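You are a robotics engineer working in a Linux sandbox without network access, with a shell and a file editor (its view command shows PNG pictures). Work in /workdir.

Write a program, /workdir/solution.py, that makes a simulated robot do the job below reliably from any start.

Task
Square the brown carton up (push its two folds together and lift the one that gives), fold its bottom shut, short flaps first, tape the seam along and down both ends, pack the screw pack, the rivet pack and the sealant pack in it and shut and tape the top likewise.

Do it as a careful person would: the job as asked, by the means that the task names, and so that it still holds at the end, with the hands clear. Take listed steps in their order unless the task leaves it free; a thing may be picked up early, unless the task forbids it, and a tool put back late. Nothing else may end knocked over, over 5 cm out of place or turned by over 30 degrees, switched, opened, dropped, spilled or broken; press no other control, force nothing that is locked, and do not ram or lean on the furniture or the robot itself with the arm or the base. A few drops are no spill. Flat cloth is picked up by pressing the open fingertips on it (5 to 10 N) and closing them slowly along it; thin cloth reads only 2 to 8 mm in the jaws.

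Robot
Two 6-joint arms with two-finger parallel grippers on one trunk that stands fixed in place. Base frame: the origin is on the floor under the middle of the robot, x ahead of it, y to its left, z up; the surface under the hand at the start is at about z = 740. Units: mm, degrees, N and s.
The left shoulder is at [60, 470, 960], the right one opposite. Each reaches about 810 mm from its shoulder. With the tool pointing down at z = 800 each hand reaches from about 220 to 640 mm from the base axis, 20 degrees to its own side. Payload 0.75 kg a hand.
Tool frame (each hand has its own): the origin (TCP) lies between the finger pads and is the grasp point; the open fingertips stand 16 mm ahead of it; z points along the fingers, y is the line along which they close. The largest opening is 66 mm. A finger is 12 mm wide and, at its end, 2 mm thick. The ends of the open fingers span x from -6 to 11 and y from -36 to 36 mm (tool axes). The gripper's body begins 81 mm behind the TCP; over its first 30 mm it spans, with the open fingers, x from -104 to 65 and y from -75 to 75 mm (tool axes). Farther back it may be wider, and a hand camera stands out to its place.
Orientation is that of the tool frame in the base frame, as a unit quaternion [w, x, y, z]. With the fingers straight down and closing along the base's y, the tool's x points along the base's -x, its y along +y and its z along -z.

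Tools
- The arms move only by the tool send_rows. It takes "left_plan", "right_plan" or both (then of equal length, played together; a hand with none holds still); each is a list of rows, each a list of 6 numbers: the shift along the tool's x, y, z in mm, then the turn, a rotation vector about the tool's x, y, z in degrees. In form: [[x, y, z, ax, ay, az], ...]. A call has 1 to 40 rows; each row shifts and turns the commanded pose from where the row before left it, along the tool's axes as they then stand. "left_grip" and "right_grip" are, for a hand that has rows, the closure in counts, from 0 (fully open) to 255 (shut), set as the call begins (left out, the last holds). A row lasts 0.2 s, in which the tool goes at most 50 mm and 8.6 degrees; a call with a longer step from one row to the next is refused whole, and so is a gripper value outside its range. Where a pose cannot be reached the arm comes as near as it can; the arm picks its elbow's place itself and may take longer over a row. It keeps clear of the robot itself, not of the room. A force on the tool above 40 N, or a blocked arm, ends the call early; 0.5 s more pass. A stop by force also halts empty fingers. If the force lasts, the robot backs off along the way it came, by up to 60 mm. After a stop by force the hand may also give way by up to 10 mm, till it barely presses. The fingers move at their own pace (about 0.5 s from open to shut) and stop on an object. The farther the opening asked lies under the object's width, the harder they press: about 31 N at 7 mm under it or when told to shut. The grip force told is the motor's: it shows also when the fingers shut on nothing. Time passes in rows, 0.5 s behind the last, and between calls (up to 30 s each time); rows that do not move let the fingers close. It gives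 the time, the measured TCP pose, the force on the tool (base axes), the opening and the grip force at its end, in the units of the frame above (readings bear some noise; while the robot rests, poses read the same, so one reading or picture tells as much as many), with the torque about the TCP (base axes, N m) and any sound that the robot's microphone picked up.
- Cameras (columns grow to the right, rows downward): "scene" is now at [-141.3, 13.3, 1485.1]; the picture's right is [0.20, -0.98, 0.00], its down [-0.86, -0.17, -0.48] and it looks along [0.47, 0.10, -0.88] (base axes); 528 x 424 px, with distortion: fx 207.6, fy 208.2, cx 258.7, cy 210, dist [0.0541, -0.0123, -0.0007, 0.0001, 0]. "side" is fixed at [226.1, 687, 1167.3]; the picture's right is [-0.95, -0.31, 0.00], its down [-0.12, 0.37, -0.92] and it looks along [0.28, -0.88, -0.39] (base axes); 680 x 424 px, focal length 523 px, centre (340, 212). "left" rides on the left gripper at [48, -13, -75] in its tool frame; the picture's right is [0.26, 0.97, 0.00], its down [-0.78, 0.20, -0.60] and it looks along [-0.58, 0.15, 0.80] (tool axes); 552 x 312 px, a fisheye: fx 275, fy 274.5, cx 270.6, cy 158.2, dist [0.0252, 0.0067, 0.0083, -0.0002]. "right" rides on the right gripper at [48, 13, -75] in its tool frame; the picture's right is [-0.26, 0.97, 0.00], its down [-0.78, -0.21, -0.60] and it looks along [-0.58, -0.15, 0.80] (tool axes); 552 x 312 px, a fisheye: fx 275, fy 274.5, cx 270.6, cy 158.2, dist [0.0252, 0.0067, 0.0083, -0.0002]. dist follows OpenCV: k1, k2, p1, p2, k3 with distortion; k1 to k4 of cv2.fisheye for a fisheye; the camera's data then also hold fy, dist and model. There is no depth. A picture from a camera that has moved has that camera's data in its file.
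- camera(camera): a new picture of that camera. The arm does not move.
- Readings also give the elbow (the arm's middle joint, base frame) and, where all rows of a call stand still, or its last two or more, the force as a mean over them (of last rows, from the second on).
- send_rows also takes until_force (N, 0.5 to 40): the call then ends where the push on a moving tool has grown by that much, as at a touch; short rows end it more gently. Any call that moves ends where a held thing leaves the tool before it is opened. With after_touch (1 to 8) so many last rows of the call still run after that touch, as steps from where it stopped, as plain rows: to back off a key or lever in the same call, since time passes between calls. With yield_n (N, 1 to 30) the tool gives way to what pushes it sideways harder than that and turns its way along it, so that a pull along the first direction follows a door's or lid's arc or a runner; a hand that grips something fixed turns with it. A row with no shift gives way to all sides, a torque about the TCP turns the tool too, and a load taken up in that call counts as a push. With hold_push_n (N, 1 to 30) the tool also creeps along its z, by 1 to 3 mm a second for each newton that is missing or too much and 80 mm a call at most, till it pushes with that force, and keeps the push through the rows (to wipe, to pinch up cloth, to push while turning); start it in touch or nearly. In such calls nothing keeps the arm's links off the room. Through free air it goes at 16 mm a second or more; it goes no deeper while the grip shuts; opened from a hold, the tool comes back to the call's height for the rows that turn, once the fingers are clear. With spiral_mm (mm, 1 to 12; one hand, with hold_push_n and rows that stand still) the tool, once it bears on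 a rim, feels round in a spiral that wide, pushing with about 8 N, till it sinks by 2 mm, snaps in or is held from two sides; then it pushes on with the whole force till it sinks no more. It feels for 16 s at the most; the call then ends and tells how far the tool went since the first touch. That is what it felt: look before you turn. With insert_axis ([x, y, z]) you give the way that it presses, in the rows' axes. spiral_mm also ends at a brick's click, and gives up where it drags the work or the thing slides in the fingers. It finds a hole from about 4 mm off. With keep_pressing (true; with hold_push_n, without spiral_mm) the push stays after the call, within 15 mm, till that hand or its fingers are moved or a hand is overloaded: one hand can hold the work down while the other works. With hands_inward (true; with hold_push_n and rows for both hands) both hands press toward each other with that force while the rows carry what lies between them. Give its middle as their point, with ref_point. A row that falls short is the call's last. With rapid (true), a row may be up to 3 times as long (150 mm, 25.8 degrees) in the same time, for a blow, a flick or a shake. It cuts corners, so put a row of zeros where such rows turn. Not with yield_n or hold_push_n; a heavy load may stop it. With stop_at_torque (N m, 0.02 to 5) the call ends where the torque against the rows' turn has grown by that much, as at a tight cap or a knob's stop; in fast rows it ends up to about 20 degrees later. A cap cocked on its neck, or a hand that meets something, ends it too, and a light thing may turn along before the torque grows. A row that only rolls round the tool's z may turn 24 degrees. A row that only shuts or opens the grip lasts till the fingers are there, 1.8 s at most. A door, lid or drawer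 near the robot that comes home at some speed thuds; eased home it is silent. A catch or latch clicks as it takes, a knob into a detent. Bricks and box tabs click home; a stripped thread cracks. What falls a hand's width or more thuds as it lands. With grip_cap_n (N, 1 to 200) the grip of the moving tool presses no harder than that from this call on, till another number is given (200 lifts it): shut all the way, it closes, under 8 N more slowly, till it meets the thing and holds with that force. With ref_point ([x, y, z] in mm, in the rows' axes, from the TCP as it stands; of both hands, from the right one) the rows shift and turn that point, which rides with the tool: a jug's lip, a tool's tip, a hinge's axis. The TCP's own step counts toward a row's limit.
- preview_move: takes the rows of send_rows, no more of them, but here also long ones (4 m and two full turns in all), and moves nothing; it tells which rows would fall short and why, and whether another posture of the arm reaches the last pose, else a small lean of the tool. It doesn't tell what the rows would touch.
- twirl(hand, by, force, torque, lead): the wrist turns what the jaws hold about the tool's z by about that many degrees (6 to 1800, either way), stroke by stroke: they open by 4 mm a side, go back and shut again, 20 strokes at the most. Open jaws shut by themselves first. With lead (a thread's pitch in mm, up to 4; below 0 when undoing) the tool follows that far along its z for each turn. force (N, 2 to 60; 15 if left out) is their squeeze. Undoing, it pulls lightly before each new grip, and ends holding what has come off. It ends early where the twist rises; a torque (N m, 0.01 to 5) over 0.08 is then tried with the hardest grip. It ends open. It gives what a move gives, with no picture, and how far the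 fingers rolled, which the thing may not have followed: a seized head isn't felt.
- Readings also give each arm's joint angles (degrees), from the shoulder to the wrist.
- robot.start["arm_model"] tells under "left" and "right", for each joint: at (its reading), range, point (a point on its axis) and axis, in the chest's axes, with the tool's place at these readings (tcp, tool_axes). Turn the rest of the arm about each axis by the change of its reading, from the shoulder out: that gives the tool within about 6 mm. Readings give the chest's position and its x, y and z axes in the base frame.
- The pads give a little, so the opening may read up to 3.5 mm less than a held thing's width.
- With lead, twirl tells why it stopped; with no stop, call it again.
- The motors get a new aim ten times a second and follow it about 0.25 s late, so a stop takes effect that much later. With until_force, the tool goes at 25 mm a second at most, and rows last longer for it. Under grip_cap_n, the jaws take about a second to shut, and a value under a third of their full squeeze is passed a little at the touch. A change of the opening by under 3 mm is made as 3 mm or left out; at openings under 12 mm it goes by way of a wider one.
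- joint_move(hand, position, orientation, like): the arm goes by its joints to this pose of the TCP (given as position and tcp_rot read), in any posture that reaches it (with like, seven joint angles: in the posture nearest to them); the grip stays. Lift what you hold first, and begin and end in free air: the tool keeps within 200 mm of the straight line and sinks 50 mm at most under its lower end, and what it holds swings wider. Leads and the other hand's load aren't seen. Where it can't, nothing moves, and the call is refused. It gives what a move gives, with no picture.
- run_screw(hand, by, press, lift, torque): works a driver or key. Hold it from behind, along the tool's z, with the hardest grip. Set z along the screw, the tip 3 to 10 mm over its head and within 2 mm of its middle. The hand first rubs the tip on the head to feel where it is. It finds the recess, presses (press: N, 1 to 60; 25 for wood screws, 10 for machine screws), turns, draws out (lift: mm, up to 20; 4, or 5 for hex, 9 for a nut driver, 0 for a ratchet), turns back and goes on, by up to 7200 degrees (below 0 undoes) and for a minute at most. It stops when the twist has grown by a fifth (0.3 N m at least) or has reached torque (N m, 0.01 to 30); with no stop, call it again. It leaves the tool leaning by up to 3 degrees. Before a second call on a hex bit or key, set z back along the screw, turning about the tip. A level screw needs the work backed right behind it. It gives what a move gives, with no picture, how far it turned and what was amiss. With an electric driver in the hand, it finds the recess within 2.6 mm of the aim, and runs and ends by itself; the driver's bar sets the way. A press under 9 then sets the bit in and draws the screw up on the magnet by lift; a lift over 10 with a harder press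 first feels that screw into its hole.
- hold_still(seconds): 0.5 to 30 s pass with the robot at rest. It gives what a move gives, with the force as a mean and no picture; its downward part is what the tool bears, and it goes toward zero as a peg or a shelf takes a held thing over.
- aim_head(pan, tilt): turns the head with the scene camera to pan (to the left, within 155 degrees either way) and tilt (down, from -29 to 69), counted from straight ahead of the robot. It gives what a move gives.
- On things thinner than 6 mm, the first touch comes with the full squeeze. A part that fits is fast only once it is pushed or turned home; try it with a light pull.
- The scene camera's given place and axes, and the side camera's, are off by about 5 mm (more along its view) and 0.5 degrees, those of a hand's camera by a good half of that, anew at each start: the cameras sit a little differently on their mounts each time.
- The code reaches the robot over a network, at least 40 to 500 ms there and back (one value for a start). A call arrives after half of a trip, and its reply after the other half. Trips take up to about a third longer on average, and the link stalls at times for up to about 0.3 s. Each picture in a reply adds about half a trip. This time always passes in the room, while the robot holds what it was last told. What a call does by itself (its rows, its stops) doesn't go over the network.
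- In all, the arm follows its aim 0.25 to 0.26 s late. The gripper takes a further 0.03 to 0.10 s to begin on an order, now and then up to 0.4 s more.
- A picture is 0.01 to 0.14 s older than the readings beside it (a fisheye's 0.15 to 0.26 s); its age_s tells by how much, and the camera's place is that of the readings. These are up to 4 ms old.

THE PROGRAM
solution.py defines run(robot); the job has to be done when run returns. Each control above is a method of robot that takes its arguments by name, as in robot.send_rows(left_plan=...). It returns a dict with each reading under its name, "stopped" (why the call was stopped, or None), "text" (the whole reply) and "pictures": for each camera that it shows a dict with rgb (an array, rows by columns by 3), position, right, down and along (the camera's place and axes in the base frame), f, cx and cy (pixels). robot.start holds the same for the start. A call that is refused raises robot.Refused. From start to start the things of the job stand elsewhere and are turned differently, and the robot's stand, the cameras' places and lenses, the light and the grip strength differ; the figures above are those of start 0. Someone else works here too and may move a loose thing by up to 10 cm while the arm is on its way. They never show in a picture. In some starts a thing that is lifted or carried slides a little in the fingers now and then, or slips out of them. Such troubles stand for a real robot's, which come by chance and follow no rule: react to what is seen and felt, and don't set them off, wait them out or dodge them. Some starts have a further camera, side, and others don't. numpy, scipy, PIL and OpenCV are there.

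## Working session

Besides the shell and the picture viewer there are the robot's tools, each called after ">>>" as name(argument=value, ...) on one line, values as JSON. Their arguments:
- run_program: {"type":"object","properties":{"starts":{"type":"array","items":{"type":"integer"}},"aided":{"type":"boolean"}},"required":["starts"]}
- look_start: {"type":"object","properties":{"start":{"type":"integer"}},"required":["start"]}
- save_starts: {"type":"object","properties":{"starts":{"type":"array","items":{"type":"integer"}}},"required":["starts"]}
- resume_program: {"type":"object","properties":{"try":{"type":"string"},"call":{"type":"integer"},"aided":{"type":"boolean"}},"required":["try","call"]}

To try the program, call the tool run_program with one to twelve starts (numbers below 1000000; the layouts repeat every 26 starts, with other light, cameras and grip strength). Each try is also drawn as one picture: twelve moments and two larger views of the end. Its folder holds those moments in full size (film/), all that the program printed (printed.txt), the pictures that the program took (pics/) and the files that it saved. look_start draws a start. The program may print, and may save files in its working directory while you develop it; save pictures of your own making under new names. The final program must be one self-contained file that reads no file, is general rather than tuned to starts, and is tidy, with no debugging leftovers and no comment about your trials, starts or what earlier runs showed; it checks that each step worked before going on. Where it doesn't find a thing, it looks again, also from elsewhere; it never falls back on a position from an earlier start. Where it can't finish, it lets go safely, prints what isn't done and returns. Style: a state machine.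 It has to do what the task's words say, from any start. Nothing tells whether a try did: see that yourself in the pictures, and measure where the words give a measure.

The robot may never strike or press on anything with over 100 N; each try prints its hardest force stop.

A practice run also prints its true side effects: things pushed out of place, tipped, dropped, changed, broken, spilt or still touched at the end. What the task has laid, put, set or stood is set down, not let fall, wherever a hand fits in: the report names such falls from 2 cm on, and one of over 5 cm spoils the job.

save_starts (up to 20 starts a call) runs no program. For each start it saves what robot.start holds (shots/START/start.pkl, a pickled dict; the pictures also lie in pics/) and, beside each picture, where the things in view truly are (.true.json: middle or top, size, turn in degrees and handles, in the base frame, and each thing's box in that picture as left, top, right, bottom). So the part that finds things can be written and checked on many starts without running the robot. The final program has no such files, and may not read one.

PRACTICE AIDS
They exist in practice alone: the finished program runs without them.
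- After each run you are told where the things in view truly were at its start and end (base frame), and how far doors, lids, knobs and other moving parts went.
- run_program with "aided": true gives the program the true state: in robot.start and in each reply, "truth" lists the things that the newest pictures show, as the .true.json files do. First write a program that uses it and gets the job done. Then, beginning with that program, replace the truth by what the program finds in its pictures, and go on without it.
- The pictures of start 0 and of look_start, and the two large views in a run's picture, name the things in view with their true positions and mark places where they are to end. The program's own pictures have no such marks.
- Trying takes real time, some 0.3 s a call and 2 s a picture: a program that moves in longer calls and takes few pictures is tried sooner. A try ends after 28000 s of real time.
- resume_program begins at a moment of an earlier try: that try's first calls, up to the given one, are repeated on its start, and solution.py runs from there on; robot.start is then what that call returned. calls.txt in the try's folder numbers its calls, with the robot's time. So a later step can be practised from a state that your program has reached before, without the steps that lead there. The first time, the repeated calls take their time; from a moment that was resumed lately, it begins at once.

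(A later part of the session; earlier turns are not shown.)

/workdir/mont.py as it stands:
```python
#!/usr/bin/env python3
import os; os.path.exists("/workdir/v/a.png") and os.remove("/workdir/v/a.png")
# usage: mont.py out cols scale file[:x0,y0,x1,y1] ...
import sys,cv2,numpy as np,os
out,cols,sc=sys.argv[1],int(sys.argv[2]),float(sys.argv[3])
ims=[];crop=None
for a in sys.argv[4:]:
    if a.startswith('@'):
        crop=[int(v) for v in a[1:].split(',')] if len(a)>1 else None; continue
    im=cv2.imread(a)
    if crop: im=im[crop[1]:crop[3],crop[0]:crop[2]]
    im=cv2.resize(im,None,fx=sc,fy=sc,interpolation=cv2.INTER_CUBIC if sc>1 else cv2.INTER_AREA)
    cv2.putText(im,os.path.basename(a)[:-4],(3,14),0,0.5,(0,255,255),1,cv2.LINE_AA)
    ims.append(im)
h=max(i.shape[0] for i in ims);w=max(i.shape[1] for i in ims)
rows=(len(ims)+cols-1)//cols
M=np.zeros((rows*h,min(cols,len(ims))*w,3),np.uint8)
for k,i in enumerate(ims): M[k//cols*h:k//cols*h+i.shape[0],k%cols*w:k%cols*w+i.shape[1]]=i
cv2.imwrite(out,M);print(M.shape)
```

```bash
cd /workdir && cat src/shapes.py src/flaps.py
```

```text
# ---------------------------------------------------------------- shapes of things

BENCH, TABLE = 740.0, 833.0             # heights of the work bench and of the robot's own table
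BOARD, FLAP = 3.6, 86.0
END, SIDE, RIM = 121.8, 86.8, 46.8      # from the carton's middle to its end walls, long walls and short flaps' creases
LEFT, RIGHT, NEAR, FAR = range(4)
PACKS = {"screw pack": vec(50, 26, 20), "rivet pack": vec(35, 24, 18), "sealant pack": vec(67.5, 20, 17)}
GUN = "tape gun"
CORNERS = np.array(list(itertools.product((-1, 1), repeat=3)), float)


def on_bench(x, y, yaw):
    return Pose((x, y, BENCH), turn(Z, yaw))


def yaw_of(pose):
    return heading(pose.R[:, 0])


class Block:
    """A box, given by the pose of its middle and its half sizes."""

    def __init__(self, pose, half):
        self.pose, self.half = pose, np.asarray(half, float)

    def corners(self):
        return self.pose @ (CORNERS * self.half)

    def footprint(self):
        """Points all over its middle plane."""
        x, y = np.meshgrid(*(np.linspace(-h, h, 2 + int(h / 10)) for h in self.half[:2]))
        return self.pose @ np.stack([x.ravel(), y.ravel(), 0 * x.ravel()], 1)

    def distance(self, points):
        d = np.abs((points - self.pose.p) @ self.pose.R) - self.half
        return (np.linalg.norm(np.maximum(d, 0), axis=-1) + np.minimum(d.max(-1), 0)).min()


ROBOT_TABLE = Block(Pose((-300, 0, TABLE - 100)), (500, 900, 100))


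def clearance(points, blocks):
    return min((block.distance(points) for block in blocks), default=np.inf)


def pack_block(name, pose):
    return Block(pose + PACKS[name][2] * Z, PACKS[name])


def flat_block(pose):
    return Block(pose @ Pose((86, 0, 10)), (208, 137, 10))


def gun_blocks(pose):
    return [Block(pose @ Pose(middle), half) for middle, half in
            (((37, 9, 0), (50, 52, 29)), ((-85, -18, 0), (70, 12, 29)), ((115, -35, 0), (40, 30, 29)))]


@functools.cache
def hand_points(opening):
    """Points on the surface of a gripper, in its tool frame."""
    g = opening / 2
    parts = [[(16, -2, 10, s * g, s * (g + 2)), (-21, -14, 17, s * (g + 4), s * (g + 16)), (-72, -24, 26, s * (g + 8), s * (g + 36))]
             for s in (-1, 1)]
    parts += [[(-77, -30, 30, -62, 62), (-98, -32, 32, -62, 62)], [(-70, 36, 62, -24, 24), (-95, 36, 65, -24, 24)],
              [(-96, -104, -65, -21, 21), (-136, -110, -36, -21, 21)], [(-98, -36, 22, -25, 25), (-160, -28, 28, -28, 28), (-220, -28, 28, -28, 28)]]
    slices = [np.add(a, f * np.subtract(b, a)) for part in parts for a, b in zip(part, part[1:]) for f in np.linspace(0, 1, 4)]
    return np.array([(x, y, z) for z, x0, x1, y0, y1 in slices for x in np.linspace(x0, x1, 3) for y in np.linspace(y0, y1, 2 + int(abs(y1 - y0) / 40))])


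def arm_balls(hand, q, opening):
    """Centres and radii of balls that cover an arm."""
    elbow, wrist, tool = arm_points(hand, q)
    links = [*np.linspace(SHOULDER[hand] - 110 * Z, SHOULDER[hand], 4), *np.linspace(SHOULDER[hand], elbow, 10), *np.linspace(elbow, wrist, 10), tool.back(150).p]
    return [(p, 50) for p in links] + [(p, 14) for p in tool @ hand_points(round(opening))]


class Carton:
    """The opened carton. Its frame lies amid the walls: x along the long ones, y across them, z toward the `upper` flaps.

    `corner` is the angle between the near and the left wall. Flaps are listed left, right, near, far; 90 is shut."""

    def __init__(self, place, lying=0, corner=90.0, upper=(0, 0, 0, 0), lower=0.0):
        self.place, self.lying, self.corner, self.upper, self.lower = place, lying, corner, np.array(upper, float), lower

    def but(self, **changes):
        return Carton(**{**vars(self), **changes})

    def pose(self):
        if self.lying:
            return self.place @ Pose((0, 0, BOARD + (SIDE - BOARD / 2) * sind(self.corner)), turn(X, 90))
        return self.place + (RIM + BOARD + max(FLAP * cosd(self.lower), BOARD / 2)) * Z

    def top(self):
        return self.pose() + RIM * Z

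    def across(self):
        return vec(cosd(self.corner), sind(self.corner), 0)

    def panels(self):
        """The four walls, each followed by its upper and its lower flap."""
        pose, across, panels = self.pose(), self.across(), []
        for k, (middle, along) in enumerate(((-120 * X, across), (120 * X, -across), (-85 * across, -X), (85 * across, X))):
            out, length, crease = np.cross(Z, along), (85, 120)[k // 2], RIM + BOARD * (k // 2)
            wall = pose @ Pose(middle + out * BOARD / 2, np.column_stack([along, out, Z]))
            panels.append(Block(wall, (length + BOARD / 2, BOARD / 2, crease)))
            for s, angle in ((1, self.upper[k]), (-1, self.lower)):
                flap = wall @ Pose((0, 0, s * crease), turn(X, s * angle)) @ Pose((0, 0, s * FLAP / 2))
                panels.append(Block(flap, (length - 3, BOARD / 2, FLAP / 2)))
        return panels
# ---------------------------------------------------------------- tool poses
# Frames of the carton have x along the seam to the right, y away from the robot and z up; `top` lies amid its upper opening.
# The left hand works the left short flap and the near long one, the right hand the other two.

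OWN_SIDE = {"left": -1, "right": 1}
ROLLER, ROLLER_RADIUS = vec(141.5, -51, 0), 12.5      # these points are in the tape gun's frame
AT_WALL = END + BOARD / 2 + ROLLER_RADIUS
GUN_HANDLE, GUN_BALANCE, GUN_WEIGHT = vec(-43, -17.9, -2), vec(20, 0, 0), 4.5
PAD_TWIST = 3.5                                       # degrees of the gun's twist that prise the fingers apart by 1 mm


def slanted(hand, tilt, camera_side=-X):
    """A tool that points down and leans out over its own end of the carton."""
    return axes((-OWN_SIDE[hand] * sind(tilt), 0, -cosd(tilt)), x=camera_side)


def touching(frame, point, R, force=(0, 0, 0)):
    """Tool pose with the fingertips exerting a force at a point, all given in a frame."""
    return (frame @ tip_at(point, R)).pushing(frame.R @ force, frame @ point)


def on_pack(pack, pitch=0, lean=0, roll=0):
    """The jaws close across a pack; the tool is pitched along it, and leans across it where that is the only way to reach."""
    R = turn(X, lean) @ turn(Y, pitch) @ turn(Z, roll) @ axes(-Z, x=X)
    return pack @ Pose(max(22, 17 + abs(lean) / 3) * Z - R @ (3, 0, 9), R)


def before_taking(pose):
    """From here the hand's camera sees what the tool is to take."""
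    return pose + 70 * Z + 35 * unit(pose.R[:, 0] * (1, 1, 0))


def on_flat(point, yaw, force=(0, 0, 0), hand="right"):
    """A hand's fingertips on a point of the flat carton, the tool leaning toward its shoulder."""
    out = (point - SHOULDER[hand]) * (1, 1, 0)
    tilt = np.interp(np.linalg.norm(out), (480, 720), (5, 45))
    return touching(Pose(), point, turn(np.cross(out, Z), tilt) @ turn(Z, yaw) @ axes(-Z, x=-X), force)


def on_left_fold(flat, gap=0.0, height=0.0, tilt=36, force=(0, 0, 0)):
    """One of the left hand's fingertips rests on the bench; the other, a board's thickness above, meets the fold at its crease."""
    return touching(flat, vec(-END - 2 - gap, 0, 2.7 + height), slanted("left", tilt, -Y), force)


def on_right_fold(flat, corner, tilt, force=0.0, gap=0.0):
    """The sides of the right hand's fingers bear on the fold that rises, pushing along the carton's diagonal."""
    fold, R = vec(END, 0, 4) + (np.interp(corner, (20, 80), (168, 175)) + gap) * vec(cosd(corner), 0, sind(corner)), slanted("right", tilt, X)
    contact = vec(np.interp(corner, (20, 60), (-5, -7)), 0, np.interp(corner, (20, 60), (9, 0)))
    return (flat @ Pose(fold - R @ contact, R)).pushing(-force * flat.R @ vec(cosd(corner / 2), 0, sind(corner / 2)))


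def pinching(carton, x=25, tilt=20):
    """The right hand holds the far flap from above."""
    return carton.pose() @ Pose(85 * carton.across() + (x, BOARD / 2, RIM + 36), slanted("right", tilt, X))


def on_left_wall(carton, gap=0.0):
    wall = carton.top() @ Pose(-120 * X, turn(Z, carton.corner - 90))
    return touching(wall, vec(-BOARD - 2 - gap, -40, -20), turn(Z, 45 - carton.corner / 2) @ slanted("left", 80))


def on_short_flap(top, hand, angle, y=0.0, tilt=None, gap=4.0, force=0.0):
    s = OWN_SIDE[hand]
    along, inward = vec(-s * sind(angle), 0, cosd(angle)), vec(-s * cosd(angle), 0, -sind(angle))
    point = vec(s * END, y, 0) + np.interp(angle, (45, 90), (73, 56)) * along - gap * inward
    return touching(top, point, slanted(hand, tilt or 48 - angle / 6), force * inward)


def on_long_flap(top, hand, angle, spread=0.0, force=0.0, out=80.0):
    """With the fingers spread, only the outer one bears on the flap."""
    s = OWN_SIDE[hand]
    along, inward = vec(0, -s * sind(angle), cosd(angle)), vec(0, -s * cosd(angle), -sind(angle))
    point = vec(s * out, s * (SIDE - spread / 2), BOARD) + np.interp(angle, (20, 80), (66, 54)) * along - 6 * inward
    return touching(top, point, slanted(hand, 35), force * inward)


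def forking(top, hand, angle, force=0.0):
    """The jaws lie on both faces of the long flap, and the inner finger bears on the short flap."""
    s = OWN_SIDE[hand]
    point = vec(s * (END - 45 * sind(angle)), s * SIDE, 7 + 45 * cosd(angle) - 10 * (angle < 0))
    return touching(top, point, slanted(hand, 50), -force * Z)


def bending(top, hand, angle, loose=0.0, force=0.0):
    """The fork turned in about the long flap's crease; a loose one reaches deeper and keeps its inner finger at the wall."""
    s = OWN_SIDE[hand]
    fork = forking(top, hand, 90 + 8 * loose * ramp(angle, 45, 25)) + s * 4 * loose * top.R[:, 1]
    return fork.about(top @ (0, s * SIDE, BOARD), top.R[:, 0], s * angle).pushing(-force * Z)


def on_near_flap(top):
    return touching(top, vec(-93, -SIDE, 42), slanted("left", 50))


def on_far_corner(top, height=0.0, force=0.0):
    """The left hand lies low behind the seam and holds the shut carton down."""
    return touching(top, vec(-95, 58, 12.4 + height), turn(Z, -34) @ slanted("left", 70), -force * Z)


def on_end_wall(place, hand, y, z, roll, gap=0.0, force=0.0):
    s = OWN_SIDE[hand]
    R = turn(Z, -max(s, 0) * (2 + gap / 4)) @ turn(Y, -5 * s) @ turn(X, roll) @ axes(-s * X, x=-Z)
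    return touching(place, vec(s * (END + 3 + gap), y, z), R, -s * force * X)


def by_end_wall(top, hand, gap, height, force=0.0):
    s = OWN_SIDE[hand]
    return touching(top, vec(s * (END + 5 + gap), 0, height - 30), slanted(hand, 42 + 12 * s), -s * force * X)


def holding_gun(gun, droop=0.0, along=0.0, across=0.0):
    return gun @ Pose(GUN_HANDLE - (along, 0, across), axes((sind(droop), 0, -cosd(droop)), x=X)).back(9)


def propping_gun(angle, droop=0.0, height=0.0):
    """The gun points down toward the right shoulder at an angle, with its nose at a height over the bench."""
    handle = SHOULDER["right"] * (1, 1, 0) + turn(Z, -5) @ (500, 0, BENCH + 197 * sind(angle) + 25 * cosd(angle) + height)
    gun = Pose(handle, turn(Z, 175) @ turn(Y, angle)) @ Pose(-GUN_HANDLE)
    return holding_gun(gun, droop)


def laying_gun(angle, along):
    """The gun, held near the end of its handle, is raised by an angle about its nose, which rests on the bench."""
    lying = Pose(SHOULDER["right"] * (1, 1, 0) + turn(Z, -8) @ (415, 0, BENCH + 29), turn(Z, 172))
    return holding_gun(lying.about(lying @ (154, 0, -27), lying.R[:, 1], angle), angle / 2, along)


def rolling(top, seat, twist, x, z, lean, push=(0, 0)):
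    """The gun's roller lies across the seam at x, z over the shut flaps and pushes along x and z; its handle leans to the left."""
    R, roller = top.R @ axes(-Y, x=(sind(lean), 0, -cosd(lean))), top @ (x, 0, z + 1.5 * BOARD)
    gun = Pose(roller - R @ ROLLER, R)
    tool = holding_gun(gun, *seat).about(gun @ GUN_HANDLE, R[:, 2], twist)
    return tool.pushing(GUN_WEIGHT * Z, gun @ GUN_BALANCE).pushing(top.R @ (push[0], 0, push[1]), roller)


def roller_height(top, tool, seat, twist):
    gun = tool @ holding_gun(Pose(), *seat).inv()
    return (gun.about(gun @ GUN_HANDLE, gun.R[:, 2], -twist) @ ROLLER - top.p)[2] - 1.5 * BOARD
```

```bash
cd /workdir && cat src/senses.py
```

```text
# ---------------------------------------------------------------- knowing where things are

GAZE = dict(pan=-20, tilt=50)
BENCH_MIDDLE = on_bench(450, -200, 0)
FAR_CORNER = vec(294, 137, 8)                       # in the flat carton's frame
GUN_AREAS = [(on_bench(440, y, 0) + 29 * Z, 200) for y in (-580, -380)]
PACK_AREAS = [*[(on_bench(x, y, 0), 110) for y in (60, 250, -130, -320) for x in (550, 380)], (Pose((60, 0, TABLE)), 130)]


def in_clear_view(pixels):
    """Which pixels of a hand camera's picture lie beside the fingers."""
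    u, v = pixels[..., 0], pixels[..., 1]
    return (np.abs(u - 275) < 265) & (v > 8) & (v < 304) & ((v < 80) | (np.abs(u - 272) < 60 + 0.2 * v))


def facing(hand, eye, target, roll, nod):
    """Tool pose from which the hand's camera, at `eye`, sees a target some degrees above the middle of its picture."""
    tool = Pose(eye, axes(target - eye, x=turn(Z, roll) @ X)) @ MOUNT[hand].inv()
    return tool.about(eye, tool.R[:, 1], -nod)


class Senses:
    def __init__(self, robot):
        self.robot = robot
        self.arms = Arms(robot)
        self.mount, self.scene_error, self.calibrated = dict(MOUNT), np.zeros(6), False
        self.flat, self.carton, self.seat, self.things = None, None, None, {}

    def look(self, camera):
        if camera != "scene":
            self.arms.read(self.robot.hold_still(seconds=0.5))
        arms, view = self.arms, View(self.robot.camera(camera=camera)["pictures"][camera])
        if camera == "scene":
            view.pose = nudge(view.pose, self.scene_error)
            view.hide(ball for h in HANDS for ball in arm_balls(h, arms.joints(h), arms.width[h]))
        else:
            view.pose = arms.at(camera) @ self.mount[camera]
            view.hidden[:] = ~in_clear_view(np.dstack(np.indices(view.hidden.shape)[::-1]))
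        return view

    def park(self, *hands):
        self.arms.go(42, **{h: PARK for h in hands})
        self.arms.settle(*hands)

    def look_from(self, hand, eye, target):
        """A picture from a parked hand, which takes its camera as near to `eye` as it can and goes back."""
        for short, nod in itertools.product(range(0, 700, 30), (12, 0)):
            tools = [facing(hand, eye + short * unit((SHOULDER[hand] - eye) * (1, 1, 0)), target, roll, nod) for roll in range(0, 360, 10)]
            options = [q for tool in tools if (q := self.arms.solve(hand, tool, PARK, margin=8)) is not None and q[4] > 15]
            if options:
                self.arms.go(42, grip={hand: OPEN}, **{hand: min(options, key=lambda q: np.abs(q - PARK).sum())})
                view = self.look(hand)
                self.park(hand)
                return view
        return self.look(hand)

    def views(self, place):
        """Pictures of a place, for as long as more are asked for: from the head, with the head turned to it, and from the hands."""
        yield self.look("scene")
        self.robot.aim_head(pan=heading(place.p + 140 * X), tilt=58)
        view = self.look("scene")
        self.robot.aim_head(**GAZE)
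        yield view
        for hand in HANDS:
            if self.arms.parked(hand):
                yield self.look_from(hand, vec(*place.p[:2], 1090), place.p)

    def see_flat(self):
        for view in self.views(BENCH_MIDDLE):
            self.flat = search_flat(view)
            if self.flat:
                return self.flat
        raise Trouble("the flat carton is not to be seen")

    def see_cloth(self):
        """Whether cloth, which is more strongly coloured than card, lies against the flat carton's far corner."""
        view = self.look("scene")
        brown = lambda points: np.median(sample(view.brown, view.project(self.flat @ points)))
        return brown(FAR_CORNER + [(-14, 15, 0), (8, 15, 0), (14, -7, 0)]) > 1.5 * brown(FLAT_TOP.points)

    def see(self, *names):
        """Finds packs or the gun, wherever they lie within reach."""
        for name in names:
            areas, yaws = (GUN_AREAS, range(-90, 270, 12)) if name == GUN else (PACK_AREAS, range(-90, 90, 12))
            for view in self.views(self.things.get(name, areas[0][0])):
                found = [find_thing(view, name, *area, yaws) for area in areas]
                fits = [share - spill(view, name, pose) - ramp(pose.p[0], 660, 740) for pose, share in found]
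                if max(fits) > 0.55:
                    self.things[name] = found[np.argmax(fits)][0]
                    break
            else:
                raise Trouble(f"the {name} is not to be seen")

    def see_closely(self, name, hand):
        """The pose of a thing that has to lie still under the hand that is about to take it."""
        view, last = self.look(hand), self.things[name]
        pose, share = max((find_thing(view, name, last, reach, range(-12, 13, 6)) for reach in (0, 40)), key=lambda found: found[1])
        check(share > 0.38 and np.linalg.norm(pose.p - last.p) < 25, f"the {name} is no longer where it was")
        return pose

    def see_seat(self):
        """How the gun sits in the right hand: its droop, and how far it has slid along and across its handle."""
        view, tool = self.look("right"), self.arms.at("right")
        red = ramp(view.red - view.yellow, 0.08, 0.25) * ramp(view.light, 0.15, 0.25)

        def covered(seat):
            gun = tool @ Pose(seat[3] * Y, turn(Z, seat[4])) @ holding_gun(Pose(), *seat[:3]).inv()
            return red[silhouette(view, coloured_parts(GUN, gun)) > 0]

        def misfit(seat):
            return (0.45 - covered(seat)).sum() + 60 * np.minimum((seat[1:] / (8, 5, 3, 3)) ** 2, (9, 99, 99, 99)).sum()

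        seat = min((vec(droop, along, 0, 0, 0) for droop in range(-40, 66, 4) for along in range(0, 105, 8)), key=misfit)
        seat = minimize(misfit, seat, method="Nelder-Mead", options=dict(initial_simplex=seat + 4 * np.eye(6, 5), xatol=0.1, fatol=3)).x
        log("      seat", seat, covered(seat).mean())
        if covered(seat).mean() < 0.6:
            raise Trouble("the tape gun is not in the hand")
        self.seat = seat[:3]
        return self.seat

    def see_carton(self, corners=(0,), **expected):
        """Finds the carton, which has to have the shape that is expected of it."""
        guess = self.carton.but(**expected)
        for view in self.views(guess.place):
            for reach, yaws in ((40, (-4, 0, 4)), (130, range(-24, 25, 6))):
                carton, share = find_carton(view, guess, reach, yaws, corners)
                if share > 0.62 and abs(carton.corner - guess.corner) < max(corners) + 12:
                    self.carton = carton
                    return carton
        raise Trouble("the carton is not as it should be")

    def see_contents(self):
        """The packs that lie in the open carton."""
        place = self.see_carton().place
        view = self.look_from("right", place.p + 340 * Z, place.p)
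        inside = lambda image: view.ground_map(image.astype(np.float32) * (1 - view.hidden), place + 38 * Z, (116, 80), 2)
        white = (np.abs(view.brown) < 0.25) & (view.light > 1.4 * np.median(inside(view.light)))
        colours = {"screw pack": view.brown < -0.15, "rivet pack": view.yellow - 1.5 * view.red > 0.35, "sealant pack": white}
        log("      contents", *[int(4 * inside(c).sum()) for c in colours.values()])
        return [name for name, colour in colours.items() if inside(colour).sum() > 0.48 * PACKS[name][0] * PACKS[name][1]]

    def see_tape(self, hand):
        """Whether tape runs from the middle of the seam and down the end wall on a hand's side: it is browner than card, or it glares."""
        top, s = self.carton.top(), OWN_SIDE[hand]
        view = self.look_from(hand, top @ (s * 240, 0, 100), top @ (s * 105, 0, -15))

        def gain(image, places):
            pixels = view.project(top @ [[(s * x, y, z) for y in range(-75, 76, 5)] for x, z in places])
            values, card = sample(image, pixels), (sample(view.brown, pixels) > 0.11) & (np.abs(np.arange(-75, 76, 5)) > 40)
            return np.median(values[:, 11:20], axis=1) / np.median(np.r_[1, values[card]])

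        seam, wall = [(x, 2 * BOARD) for x in (5, 35, 70, 100)], [(END + 2, z) for z in (-10, -20, -30)]
        log("      tape", ints(100 * gain(view.brown, seam)), ints(100 * gain(view.light, seam)), ints(100 * gain(view.brown, wall)))
        return np.maximum(gain(view.brown, seam), gain(view.light, seam)).min() > 1.08 and gain(view.brown, wall).min() > 1.25

    def recognise(self, shapes, reach, yaws):
        """Of (changes, meaning) finds the changes to the carton that explain its picture best, and tells their meaning."""
        for view in self.views(self.carton.place):
            found = [(*find_carton(view, self.carton.but(**changes), reach, yaws, (-6, 6)), meaning) for changes, meaning in shapes]
            carton, share, meaning = max(found, key=lambda entry: support(view, entry[0]) * (1 + entry[1]))
            log("      recognise", *[f"{str(getattr(m, '__name__', m))[:8]}:{support(view, c):.0f}/{s:.2f}" for c, s, m in found])
            if share > 0.62:
                self.carton = carton
                return meaning
        raise Trouble("the carton cannot be made out")

    def viewpoints(self, hand):
        """Joint angles from which a hand's camera sees the flat carton, each as unlike the ones before as can be."""
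        view, middle = View(self.robot.start["pictures"][hand]), self.flat @ FLAT_MIDDLE
        found, random = [], np.random.default_rng(0)
        for *eye, roll, nod in random.uniform((220, -560, 1020, 0, 4), (520, 160, 1180, 360, 18), (1500, 5)):
            tool = facing(hand, vec(*eye), middle, roll, nod)
            q = self.arms.solve(hand, tool, PARK, margin=12)
            if q is None or q[4] < 25 or abs(q[3]) > 70 or abs(q[5]) > 120 or tool.p[0] > 520:
                continue
            view.pose = tool @ MOUNT[hand]
            seen = in_clear_view(view.project(self.flat @ FLAT_TOP.points)).mean()
            found.append((np.linalg.norm(middle - eye) / 600 - seen, q))
        found, chosen = [q for _, q in sorted(found, key=lambda f: f[0])[:60]], []
        while found and len(chosen) < 9:
            chosen.append(max(found, key=lambda q: min((np.abs((q - c) * (2, 1, 1, 1, 1, 0.5)).sum() for c in chosen), default=0)))
        return sorted(chosen[:6], key=lambda q: q[5]) + chosen[6:]

    def calibrate(self):
        """Learns the arms' and cameras' errors from pictures of the flat carton, which has to lie still meanwhile."""
        flat = self.see_flat()
        fit = Calibration(self.look("scene"), flat)
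        for hand in HANDS:
            for q in self.viewpoints(hand):
                self.arms.move(step=45, **{hand: q})
                fit.add(hand, self.arms.joints(hand), self.look(hand))
                if fit.count(hand) == 6:
                    break
            self.park(hand)
        fit.solve()
        log(fit.zero, fit.flat.p)
        if np.linalg.norm(self.see_flat().p - flat.p) > 8 or min(map(fit.count, HANDS)) < 3:
            raise Trouble("the pictures of the flat carton do not agree")
        self.arms.zero, self.mount, self.scene_error, self.calibrated = fit.zero, fit.mount, fit.scene_error, True
```

```bash
cd /workdir && sed -n 150,260p runs/114_start262/calls.txt | cut -c1-170; ls runs/114_start262/pics | head -240 | tr '\n' ' ' | sed 's/[0-9]*_[a-z]*\.json//g'
```

```text
150 282.3 s send_rows
151 283.7 s send_rows
152 289.4 s send_rows
153 290.7 s send_rows
154 292.7 s send_rows
155 297.3 s send_rows
156 297.3 s camera
157 304.2 s send_rows
158 306.4 s send_rows
159 307.9 s send_rows
160 315.8 s send_rows
161 317.5 s send_rows
162 317.6 s camera
163 320.8 s send_rows
164 323.1 s send_rows
165 328.4 s send_rows
166 330.9 s send_rows
167 331.0 s camera
168 333.9 s send_rows
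169 335.3 s send_rows
170 336.4 s send_rows
171 338.0 s send_rows
172 343.9 s send_rows
173 346.3 s send_rows
174 351.5 s send_rows
175 354.0 s send_rows
176 354.1 s camera
177 355.4 s send_rows
178 356.8 s send_rows
179 356.9 s camera
180 359.0 s send_rows
181 362.1 s send_rows
182 366.1 s send_rows
183 367.8 s send_rows
184 369.4 s send_rows
185 370.8 s send_rows
186 373.0 s send_rows
187 376.2 s send_rows
188 383.8 s send_rows
189 385.1 s send_rows
190 386.1 s send_rows
191 388.1 s send_rows
192 390.4 s send_rows
193 394.4 s send_rows
194 398.6 s send_rows
195 398.6 s camera
196 398.9 s camera
197 404.9 s send_rows
198 407.1 s send_rows
199 408.1 s hold_still
200 408.2 s camera
201 409.6 s send_rows
202 410.6 s hold_still
203 410.7 s camera
204 411.9 s send_rows
205 413.1 s send_rows
206 415.0 s send_rows
207 418.6 s send_rows
208 419.6 s hold_still
209 419.7 s camera
210 426.1 s send_rows
211 431.1 s send_rows
212 433.3 s send_rows
213 434.3 s hold_still
214 434.4 s camera
215 438.4 s send_rows
216 439.4 s send_rows
217 442.0 s send_rows
218 447.1 s send_rows
219 448.5 s send_rows
220 449.9 s send_rows
221 452.6 s send_rows
222 456.4 s send_rows
223 457.8 s send_rows
224 459.1 s send_rows
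225 459.2 s camera
226 459.6 s camera
227 463.2 s send_rows
228 464.7 s send_rows
229 468.7 s send_rows
230 473.3 s send_rows
231 475.3 s send_rows
232 479.2 s send_rows
233 483.4 s send_rows
234 483.5 s camera
235 483.7 s camera
236 485.8 s aim_head
237 485.9 s camera
238 487.3 s aim_head
239 491.0 s send_rows
240 492.1 s hold_still
241 492.1 s camera
242 495.4 s send_rows
243 497.1 s send_rows
244 499.5 s send_rows
245 503.4 s send_rows
246 503.4 s camera
247 503.9 s camera
248 507.5 s send_rows
249 509.3 s send_rows
250 513.4 s send_rows
251 517.7 s send_rows
252 519.5 s send_rows
253 523.6 s send_rows
254 527.8 s send_rows
255 527.8 s camera
256 528.0 s camera
257 530.0 s aim_head
258 530.1 s camera
259 531.5 s aim_head
260 535.3 s send_rows
 000_left.png  000_right.png  000_scene.png  000_side.png  007_scene.png  008_scene.png  012_left.png  015_left.png  019_left.png  022_left.png  026_left.png  029_left.png  035_right.png  038_right.png  042_right.png  046_right.png  050_right.png  054_right.png  056_scene.png  057_scene.png  058_scene.png  059_scene.png  064_left.png  068_left.png  082_scene.png  083_scene.png  084_scene.png  089_left.png  092_left.png  106_scene.png  107_scene.png  108_scene.png  112_left.png  116_left.png  129_scene.png  130_scene.png  131_scene.png  132_scene.png  133_scene.png  134_scene.png  140_scene.png  141_scene.png  147_scene.png  148_scene.png  153_scene.png  154_scene.png  160_scene.png  161_scene.png  174_scene.png  184_scene.png  191_scene.png  196_scene.png  206_scene.png  209_scene.png  227_scene.png  228_scene.png  232_right.png  235_right.png  241_right.png  247_right.png  259_scene.png  260_scene.png  268_scene.png  269_scene.png  271_scene.png  275_right.png  280_scene.png  281_scene.png  289_scene.png  290_scene.png  292_scene.png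  296_right.png  301_scene.png  302_scene.png  308_scene.png  316_scene.png  317_scene.png  319_scene.png  323_right.png  328_scene.png  329_scene.png  337_scene.png  338_scene.png  340_scene.png  344_right.png  349_scene.png  350_scene.png  356_scene.png  364_scene.png  365_scene.png  367_scene.png  371_right.png  376_scene.png  377_scene.png  385_scene.png  386_scene.png  388_scene.png  392_right.png  397_scene.png  398_scene.png  404_scene.png  412_scene.png  413_scene.png  415_scene.png  419_right.png  424_scene.png  425_scene.png  433_scene.png  437_scene.png  438_scene.png  451_scene.png  452_scene.png  458_scene.png  466_scene.png  467_scene.png  469_scene.png  473_right.png 
```

```bash
cd /workdir && cat exp/aid.py | head -150; cat whole.py
```

```text
# truth-backed seeing and a runner with checkpoints
from geo import *
import dev, traceback
def fake(j): return j.robot.r.__class__.__name__=='Fake'
def truth_carton(S,old=None,off=-3*X):
    t=S['brown carton']; f=vec(*t['centre'])+off
    th=next((S[k]['now'] for k in('left wall','right wall') if k in S),180-S['back wall']['now'] if 'back wall' in S else 90)
    ang=lambda names:[S[n+' flap']['now'] if n+' flap' in S else (old.upper[k] if old else 0) for k,n in enumerate(names)]
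    if t['tilt']<20: return Carton(on_bench(*f[:2],t['yaw'])@Pose((85*cosd(th),0,0)),1,th,old.upper if old else [0]*4)
    yaw=wrap(t['yaw']+80,180)-80; P=on_bench(*f[:2],yaw); half=vec(85*cosd(th),85*sind(th)+1.8,0)
    if abs(wrap(t['yaw']-yaw))<90 and f[2]>830: return Carton(P@Pose(half),0,th,ang(['left bottom','right bottom','front bottom','back bottom']),0)
    return Carton(P@Pose(half*(1,-1,1)),0,180-th,ang(['left top','right top','back top','front top']),90)
def offset(j): return getattr(j,'off',-3*X)
_fc=dev.find_carton; _ft=dev.find_thing; SHARES=[]
def _w(f):
    def g(*a,**k): r=f(*a,**k); SHARES.append(round(r[1],2)); return r
    return g
dev.find_carton=_w(_fc); dev.find_thing=_w(_ft)
def shares(): o=' '.join(map(str,SHARES)); SHARES.clear(); return o
_see_carton=Job.see_carton
def see_carton(j,*a,**k):
    c=j.carton.but(**k)
    if fake(j): j.carton=c; return c
    try: n=_see_carton(j,*a,**k)
    finally: tell(j)
    d=c.place.inv()@n.place; o=f'      carton {ints(n.place.p[:2])} y{yaw_of(n.place):.0f} c{n.corner:.0f} moved {ints([*d.p[:2],yaw_of(d)])} fit {shares()}'
    if 'brown carton' in j.robot.seen:
        T=truth_carton(j.robot.seen,c,offset(j)); e=T.place.inv()@n.place; o+=f' err {ints([*e.p[:2],yaw_of(e),n.corner-T.corner])}'
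    log(o); return n
Job.see_carton=see_carton
def report(j,n):
    t=j.robot.seen.get(n if n!=GUN else 'red tape gun'); P=j.things[n]
    return f' {n[:3]} {ints([*P.p,yaw_of(P)])}'+(f' err {ints([*(P.p-t["centre"]-offset(j))[:2],wrap(yaw_of(P)-t["yaw"]-90*(n!=GUN),180)])}' if t else '')
_see=Job.see
def see(j,*names):
    if fake(j):
        for n in names: j.things.setdefault(n,on_bench(443,-568,16)+29*Z if n==GUN else Pose(RESTS[list(PACKS).index(n)]))
        return
    try: _see(j,*names)
    finally: log('     ',*[report(j,n) for n in names if n in j.things],'fit',shares())
Job.see=see
_closely=Job.see_closely
def see_closely(j,n,h):
    if fake(j): return j.things[n]
    P=j.things[n]
    try: r=j.things[n]=_closely(j,n,h)
    finally: log('      close',report(j,n),'moved',ints((j.things[n].p-P.p)[:2]),'fit',shares()); j.things[n]=P
    return r
Job.see_closely=see_closely
_see_flat=Job.see_flat
def see_flat(j):
    if fake(j): j.flat=FLAT_PLACE if hasattr(j,'_f') else j.flat; j._f=1; return j.flat
    r=_see_flat(j); tell(j); return r
Job.see_flat=see_flat
def resettle(j): j.arms.unsettled=set(HANDS); j.arms.friction={h:FRICTION for h in HANDS}; j.park(*HANDS)
def play(j,first,last=None,most=2):
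    s=getattr(j,first); N=[]
    while s:
        n=s.__name__; N.append(n)
        if N.count(n)>(most if n in('recover','shut_again') else 9): log('!! gave up'); j.give_up(); break
        log('--',n)
        try: s=s()
        except Exception as e:
            log('  ',*[l.strip().split('line ')[-1] for l in traceback.format_exc().split('\n') if 'src/' in l][:4]); log('!!',traceback.format_exc().split('\n')[-2]); fake(j) and print('!! FAILED',traceback.format_exc()[-300:]); peek(j,'scene','side')
            if fake(j) or not isinstance(e,(Trouble,j.robot.Refused)): break
            s=j.recover
        mark(j,'after '+n)
        if n==last: break
    if not s: log('!! DONE')
PANEL=[s+p for s in 'LRNF' for p in ('wall','up','low')]
def near(hand,T,w,carton,lim=8,skip=()):
    o=[]; B=carton.panels()
    for n,c in hand_parts(hand,w).items():
        p=T@cloud(c,9)
        o+=[f'{n}/{k}:{d:.0f}' for k,b in zip(PANEL,B) if (d:=b.distance(p))<lim and f'{n[:3]}/{k}' not in skip]
    return ' '.join(o)
_take=Job.take
def take(j,*a,**k):
    if fake(j): j.robot.r.least=20
    r=_take(j,*a,**k)
    if fake(j): j.robot.r.least=3
    return r
Job.take=take
def inspect(j):
    "close pictures of both end walls"
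    T=j.carton.pose()
    for h in HANDS:
        s=OWN_SIDE[h]
        j.arms.go(42,grip={h:OPEN},**{h:aim_cam(j,h,T@(s*260,0,110),T@(s*110,0,20),nod=10)}); j.robot.camera(camera=h)
        j.arms.go(42,**{h:PARK})

_seat=Job.see_seat
def see_seat(j):
    if fake(j): j.seat=np.zeros(3); return j.seat
    r=_seat(j); t=j.robot.seen.get('red tape gun')
    if t: ax=j.arms.at('right').R.T@(vec(*t['centre'])-t['handles'][0]); log(f"      true droop {np.degrees(np.arctan2(ax[2],ax[0])):.0f}")
    return r
Job.see_seat=see_seat

dev.inspect=inspect
_rec=Job.recognise
def recognise(j,shapes,*a):
    if fake(j): return shapes[0][1]
    try: return _rec(j,shapes,*a)
    finally: shares(); tell(j)
Job.recognise=recognise
def among(robot,*cases):
    "resumes the case (run, call, first[, last]) whose time fits"
    def clock(c): return next(float(l.split()[1]) for l in open(glob.glob(f'/workdir/runs/{c[0]}*/calls.txt')[0]) if l.split()[0]==str(c[1]))
    c=cases[0] if robot.__class__.__name__=='Fake' else min(cases,key=lambda c:abs(clock(c)-robot.start['clock']))
    log('case',c); j=begin(robot,c[:2]); play(j,*c[2:]); return j
_tape=Job.see_tape
Job.see_tape=lambda j,h: _tape(j,h) or fake(j)
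_contents=Job.see_contents
def see_contents(j):
    r=_contents(j); return [n for n in PACKS if n not in j.unpacked[1:]] if fake(j) else r
Job.see_contents=see_contents
import sys; sys.path.insert(0,'/workdir/exp')
from aid import *
def run(robot):
    j=begin(robot)
    play(j,'survey')
```

```bash
cd /workdir && P=runs/114_start262/pics; ./mont.py v/a.png 3 1 $P/227_scene.png $P/232_right.png $P/235_right.png $P/241_right.png $P/247_right.png $P/259_scene.png $P/275_right.png; cat $P/247_right.json | head -c 700; cat exp/dev.py | head -120
```

```text
(1272, 1656, 3)
{"position": [481.2, -484.2, 1023.1], "right": [0.0576, 0.9686, 0.2422], "down": [-0.5967, -0.1611, 0.7862], "along": [0.8004, -0.1898, 0.5686], "f": 275.0, "cx": 270.6, "cy": 158.2, "fy": 274.5, "dist": [0.0252, 0.0067, 0.0083, -0.0002], "model": "fisheye", "age_s": 0.243}# loads the sources into one namespace
import sys, pickle, json, os, glob
ORDER=open('/workdir/src/ORDER').read().split()
for _n in ORDER: exec(compile(open(f'/workdir/src/{_n}.py').read(),f'/workdir/src/{_n}.py','exec'))
np.set_printoptions(precision=1,suppress=True,linewidth=200)
def log(*a):
    with open('log.txt','a') as f: print(*a,file=f)
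def short(n): return ''.join('K' if w=='back' else w[0] for w in n.split())
class Proxy:
    """counts and logs the calls, keeps pictures with the calibrated state"""
    def __init__(s,robot): s.r=robot; s.start=robot.start; s.Refused=robot.Refused; s.n=0; s.job=None; s.seen={}; s.quiet=False; s.ex=[]; s.clock=0
    def __getattr__(s,name):
        def call(**kw):
            r=getattr(s.r,name)(**kw); s.n+=1; j=s.job
            if name=='camera':
                c=kw['camera']; p=r['pictures'][c]; T=r.get('truth') or []
                T={t['name'].replace('brown carton ',''):t for t in (T['things'] if isinstance(T,dict) else T)}; s.seen.update(T)
                cv2.imwrite(f'p{s.n:03d}_{c}.png',np.asarray(p['rgb'])[:,:,::-1])
                pickle.dump(dict(pic=p,truth=T,cam=c,at={h:j.arms.at(h) for h in HANDS},q={h:j.arms.joints(h) for h in HANDS},w=j.arms.width,state=state(j)[0]),open(f'p{s.n:03d}_{c}.pkl','wb'))
            elif name=='send_rows':
                s.seen={}; s.clock=r['clock']; s.last=r
                s.ex+=[l.replace('the force on the tool ','').split('; the comm')[0].replace('approached as far as the arm can','').replace(' (1 is at the shoulder)','').replace('(the readings are from after the stop)','') for l in r['text'].split('\n') if not l.startswith(('clock','left_','right_','chest','head','left joints','right joints','stops so far'))]
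            return r
        return call
def ints(v): return '['+' '.join(str(int(round(x))) for x in v)+']'
_move=Arms.move
def _logged(a,*p,**k):
    P=a.robot; P.ex=[]; ok=_move(a,*p,**k); o=f"#{P.n} t{P.clock:.0f}"
    for h in HANDS:
        if h in k or h in (k.get('grip') or {}):
            T,G=a.at(h),a.aim(h); o+=f" {h[0].upper()}{ints(T.p)} e{ints(T.p-G.p)} a{np.linalg.norm(rotvec(G.R.T@T.R)):.0f} F{ints(a.force[h])} w{a.width[h]:.0f}"+(f" g{P.last.get(h+'_grasp_force',0):.0f}" if a.opening[h]==0 and a.width[h]>10 else '')
            if ok: open('joints2.txt','a').write(json.dumps([h,P.n,a.goal[h].tolist(),a.joints(h).tolist(),a.give[h].tolist(),a.drift[h].tolist(),a.force[h].tolist()])+'\n')
    if any(P.ex) or not P.quiet: log(o,*P.ex)
    return ok
Arms.move=_logged
def state(j): return {k:v for k,v in j.__dict__.items() if k not in('robot','arms')},{k:v for k,v in j.arms.__dict__.items() if k in('zero','command','angles','goal','give','drift','unsettled','friction')}
def begin(robot,resume=None):
    P=Proxy(robot); j=Job(P); P.job=j
    if resume:
        P.n,(a,b)=pickle.load(open(glob.glob(f'/workdir/runs/{resume[0]}*/ck_{resume[1]}.pkl')[0],'rb')); j.__dict__.update(a); j.arms.__dict__.update(b)
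        if 'goal' not in b:
            for h in HANDS: j.arms.goal[h]=min(postures(h,b['command'][h]),key=lambda q:np.abs(q-b.get('angles',j.arms.angles)[h]).sum())+b['zero'][h]
    return j
def mark(j,name=''):
    j.arms.read(j.robot.hold_still(seconds=0.5)); pickle.dump((j.robot.n,state(j)),open(f'ck_{j.robot.n}.pkl','wb')); log('== checkpoint',j.robot.n,name)
def peek(j,*cams):
    for c in dict.fromkeys(c if c!='side' or c in j.robot.start['pictures'] else 'scene' for c in cams): j.robot.camera(camera=c)
    tell(j)
def tell(j):
    o=f'   truth@{j.robot.n}:'
    for n,t in sorted(j.robot.seen.items()):
        if 'now' in t and (abs(t['now'])>2.5 and short(n)!='Kw'): o+=f" {short(n)}={t['now']:.0f}"
        elif n in('brown carton','red tape gun'): o+=f" [{n.split()[-1]} {' '.join(str(int(x)) for x in t['centre'])} y{t['yaw']:.0f} t{t['tilt']:.0f}]"
    log(o)
def load(f):
    d=pickle.load(open(f,'rb')); v=View(d['pic']); c=d['cam']; s=d['state']
    if c=='scene': v.pose=nudge(v.pose,s['scene_error'])
    elif c!='side': v.pose=d['at'][c]@s['mount'][c]
    if c=='scene':
        for h in HANDS: v.hide(arm_balls(h,d['q'][h],d['w'][h]))
    elif c!='side': v.hidden[:]=~in_clear_view(np.indices(v.hidden.shape)[::-1].transpose(1,2,0))
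    return v,d
def aim_cam(j,hand,eye,at,nod=8,near=None):
    best=None
    for roll in range(0,360,10):
        T=Pose(eye,axes(vec(*at)-eye,x=turn(Z,roll)@X))@MOUNT[hand].inv(); T=T.about(vec(*eye),T.R[:,1],-nod)
        q=j.arms.solve(hand,T,PARK,margin=8)
        if q is None or q[4]<15: continue
        c=np.abs(q-PARK).sum()-T.p[2]
        if best is None or c<best[0]: best=(c,q)
    return best[1]
def true_box(j,cam='scene'):
    "frame of the standing carton from the truth: centre on the bench, x along the seam to the right; and the wall angle"
    peek(j,cam); S=j.robot.seen; f=vec(*S['brown carton']['centre'])-3*X; yaw=S['brown carton']['yaw']
    th=next((S[k]['now'] for k in('left wall','right wall') if k in S),90)
    return on_bench(*f[:2],yaw)@Pose((0,86.8,0)),th

def true_top(j,cam='scene'):
    "frame of the upper opening from the truth (standing carton, either end up)"
    peek(j,cam); S=j.robot.seen; c={k:vec(*S[n]['centre']) for k,n in dict(f='brown carton',K='back wall',l='left wall',r='right wall').items() if n in S}
    m=(c['f']+c['K'])/2 if 'K' in c and 'f' in c else (c['l']+c['r'])/2
    yaw=wrap(S['brown carton']['yaw']+80,180)-80
    return on_bench(*(m+getattr(j,'off',-3*X))[:2],yaw)+(183.2 if m[2]>830 else 99)*Z
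```

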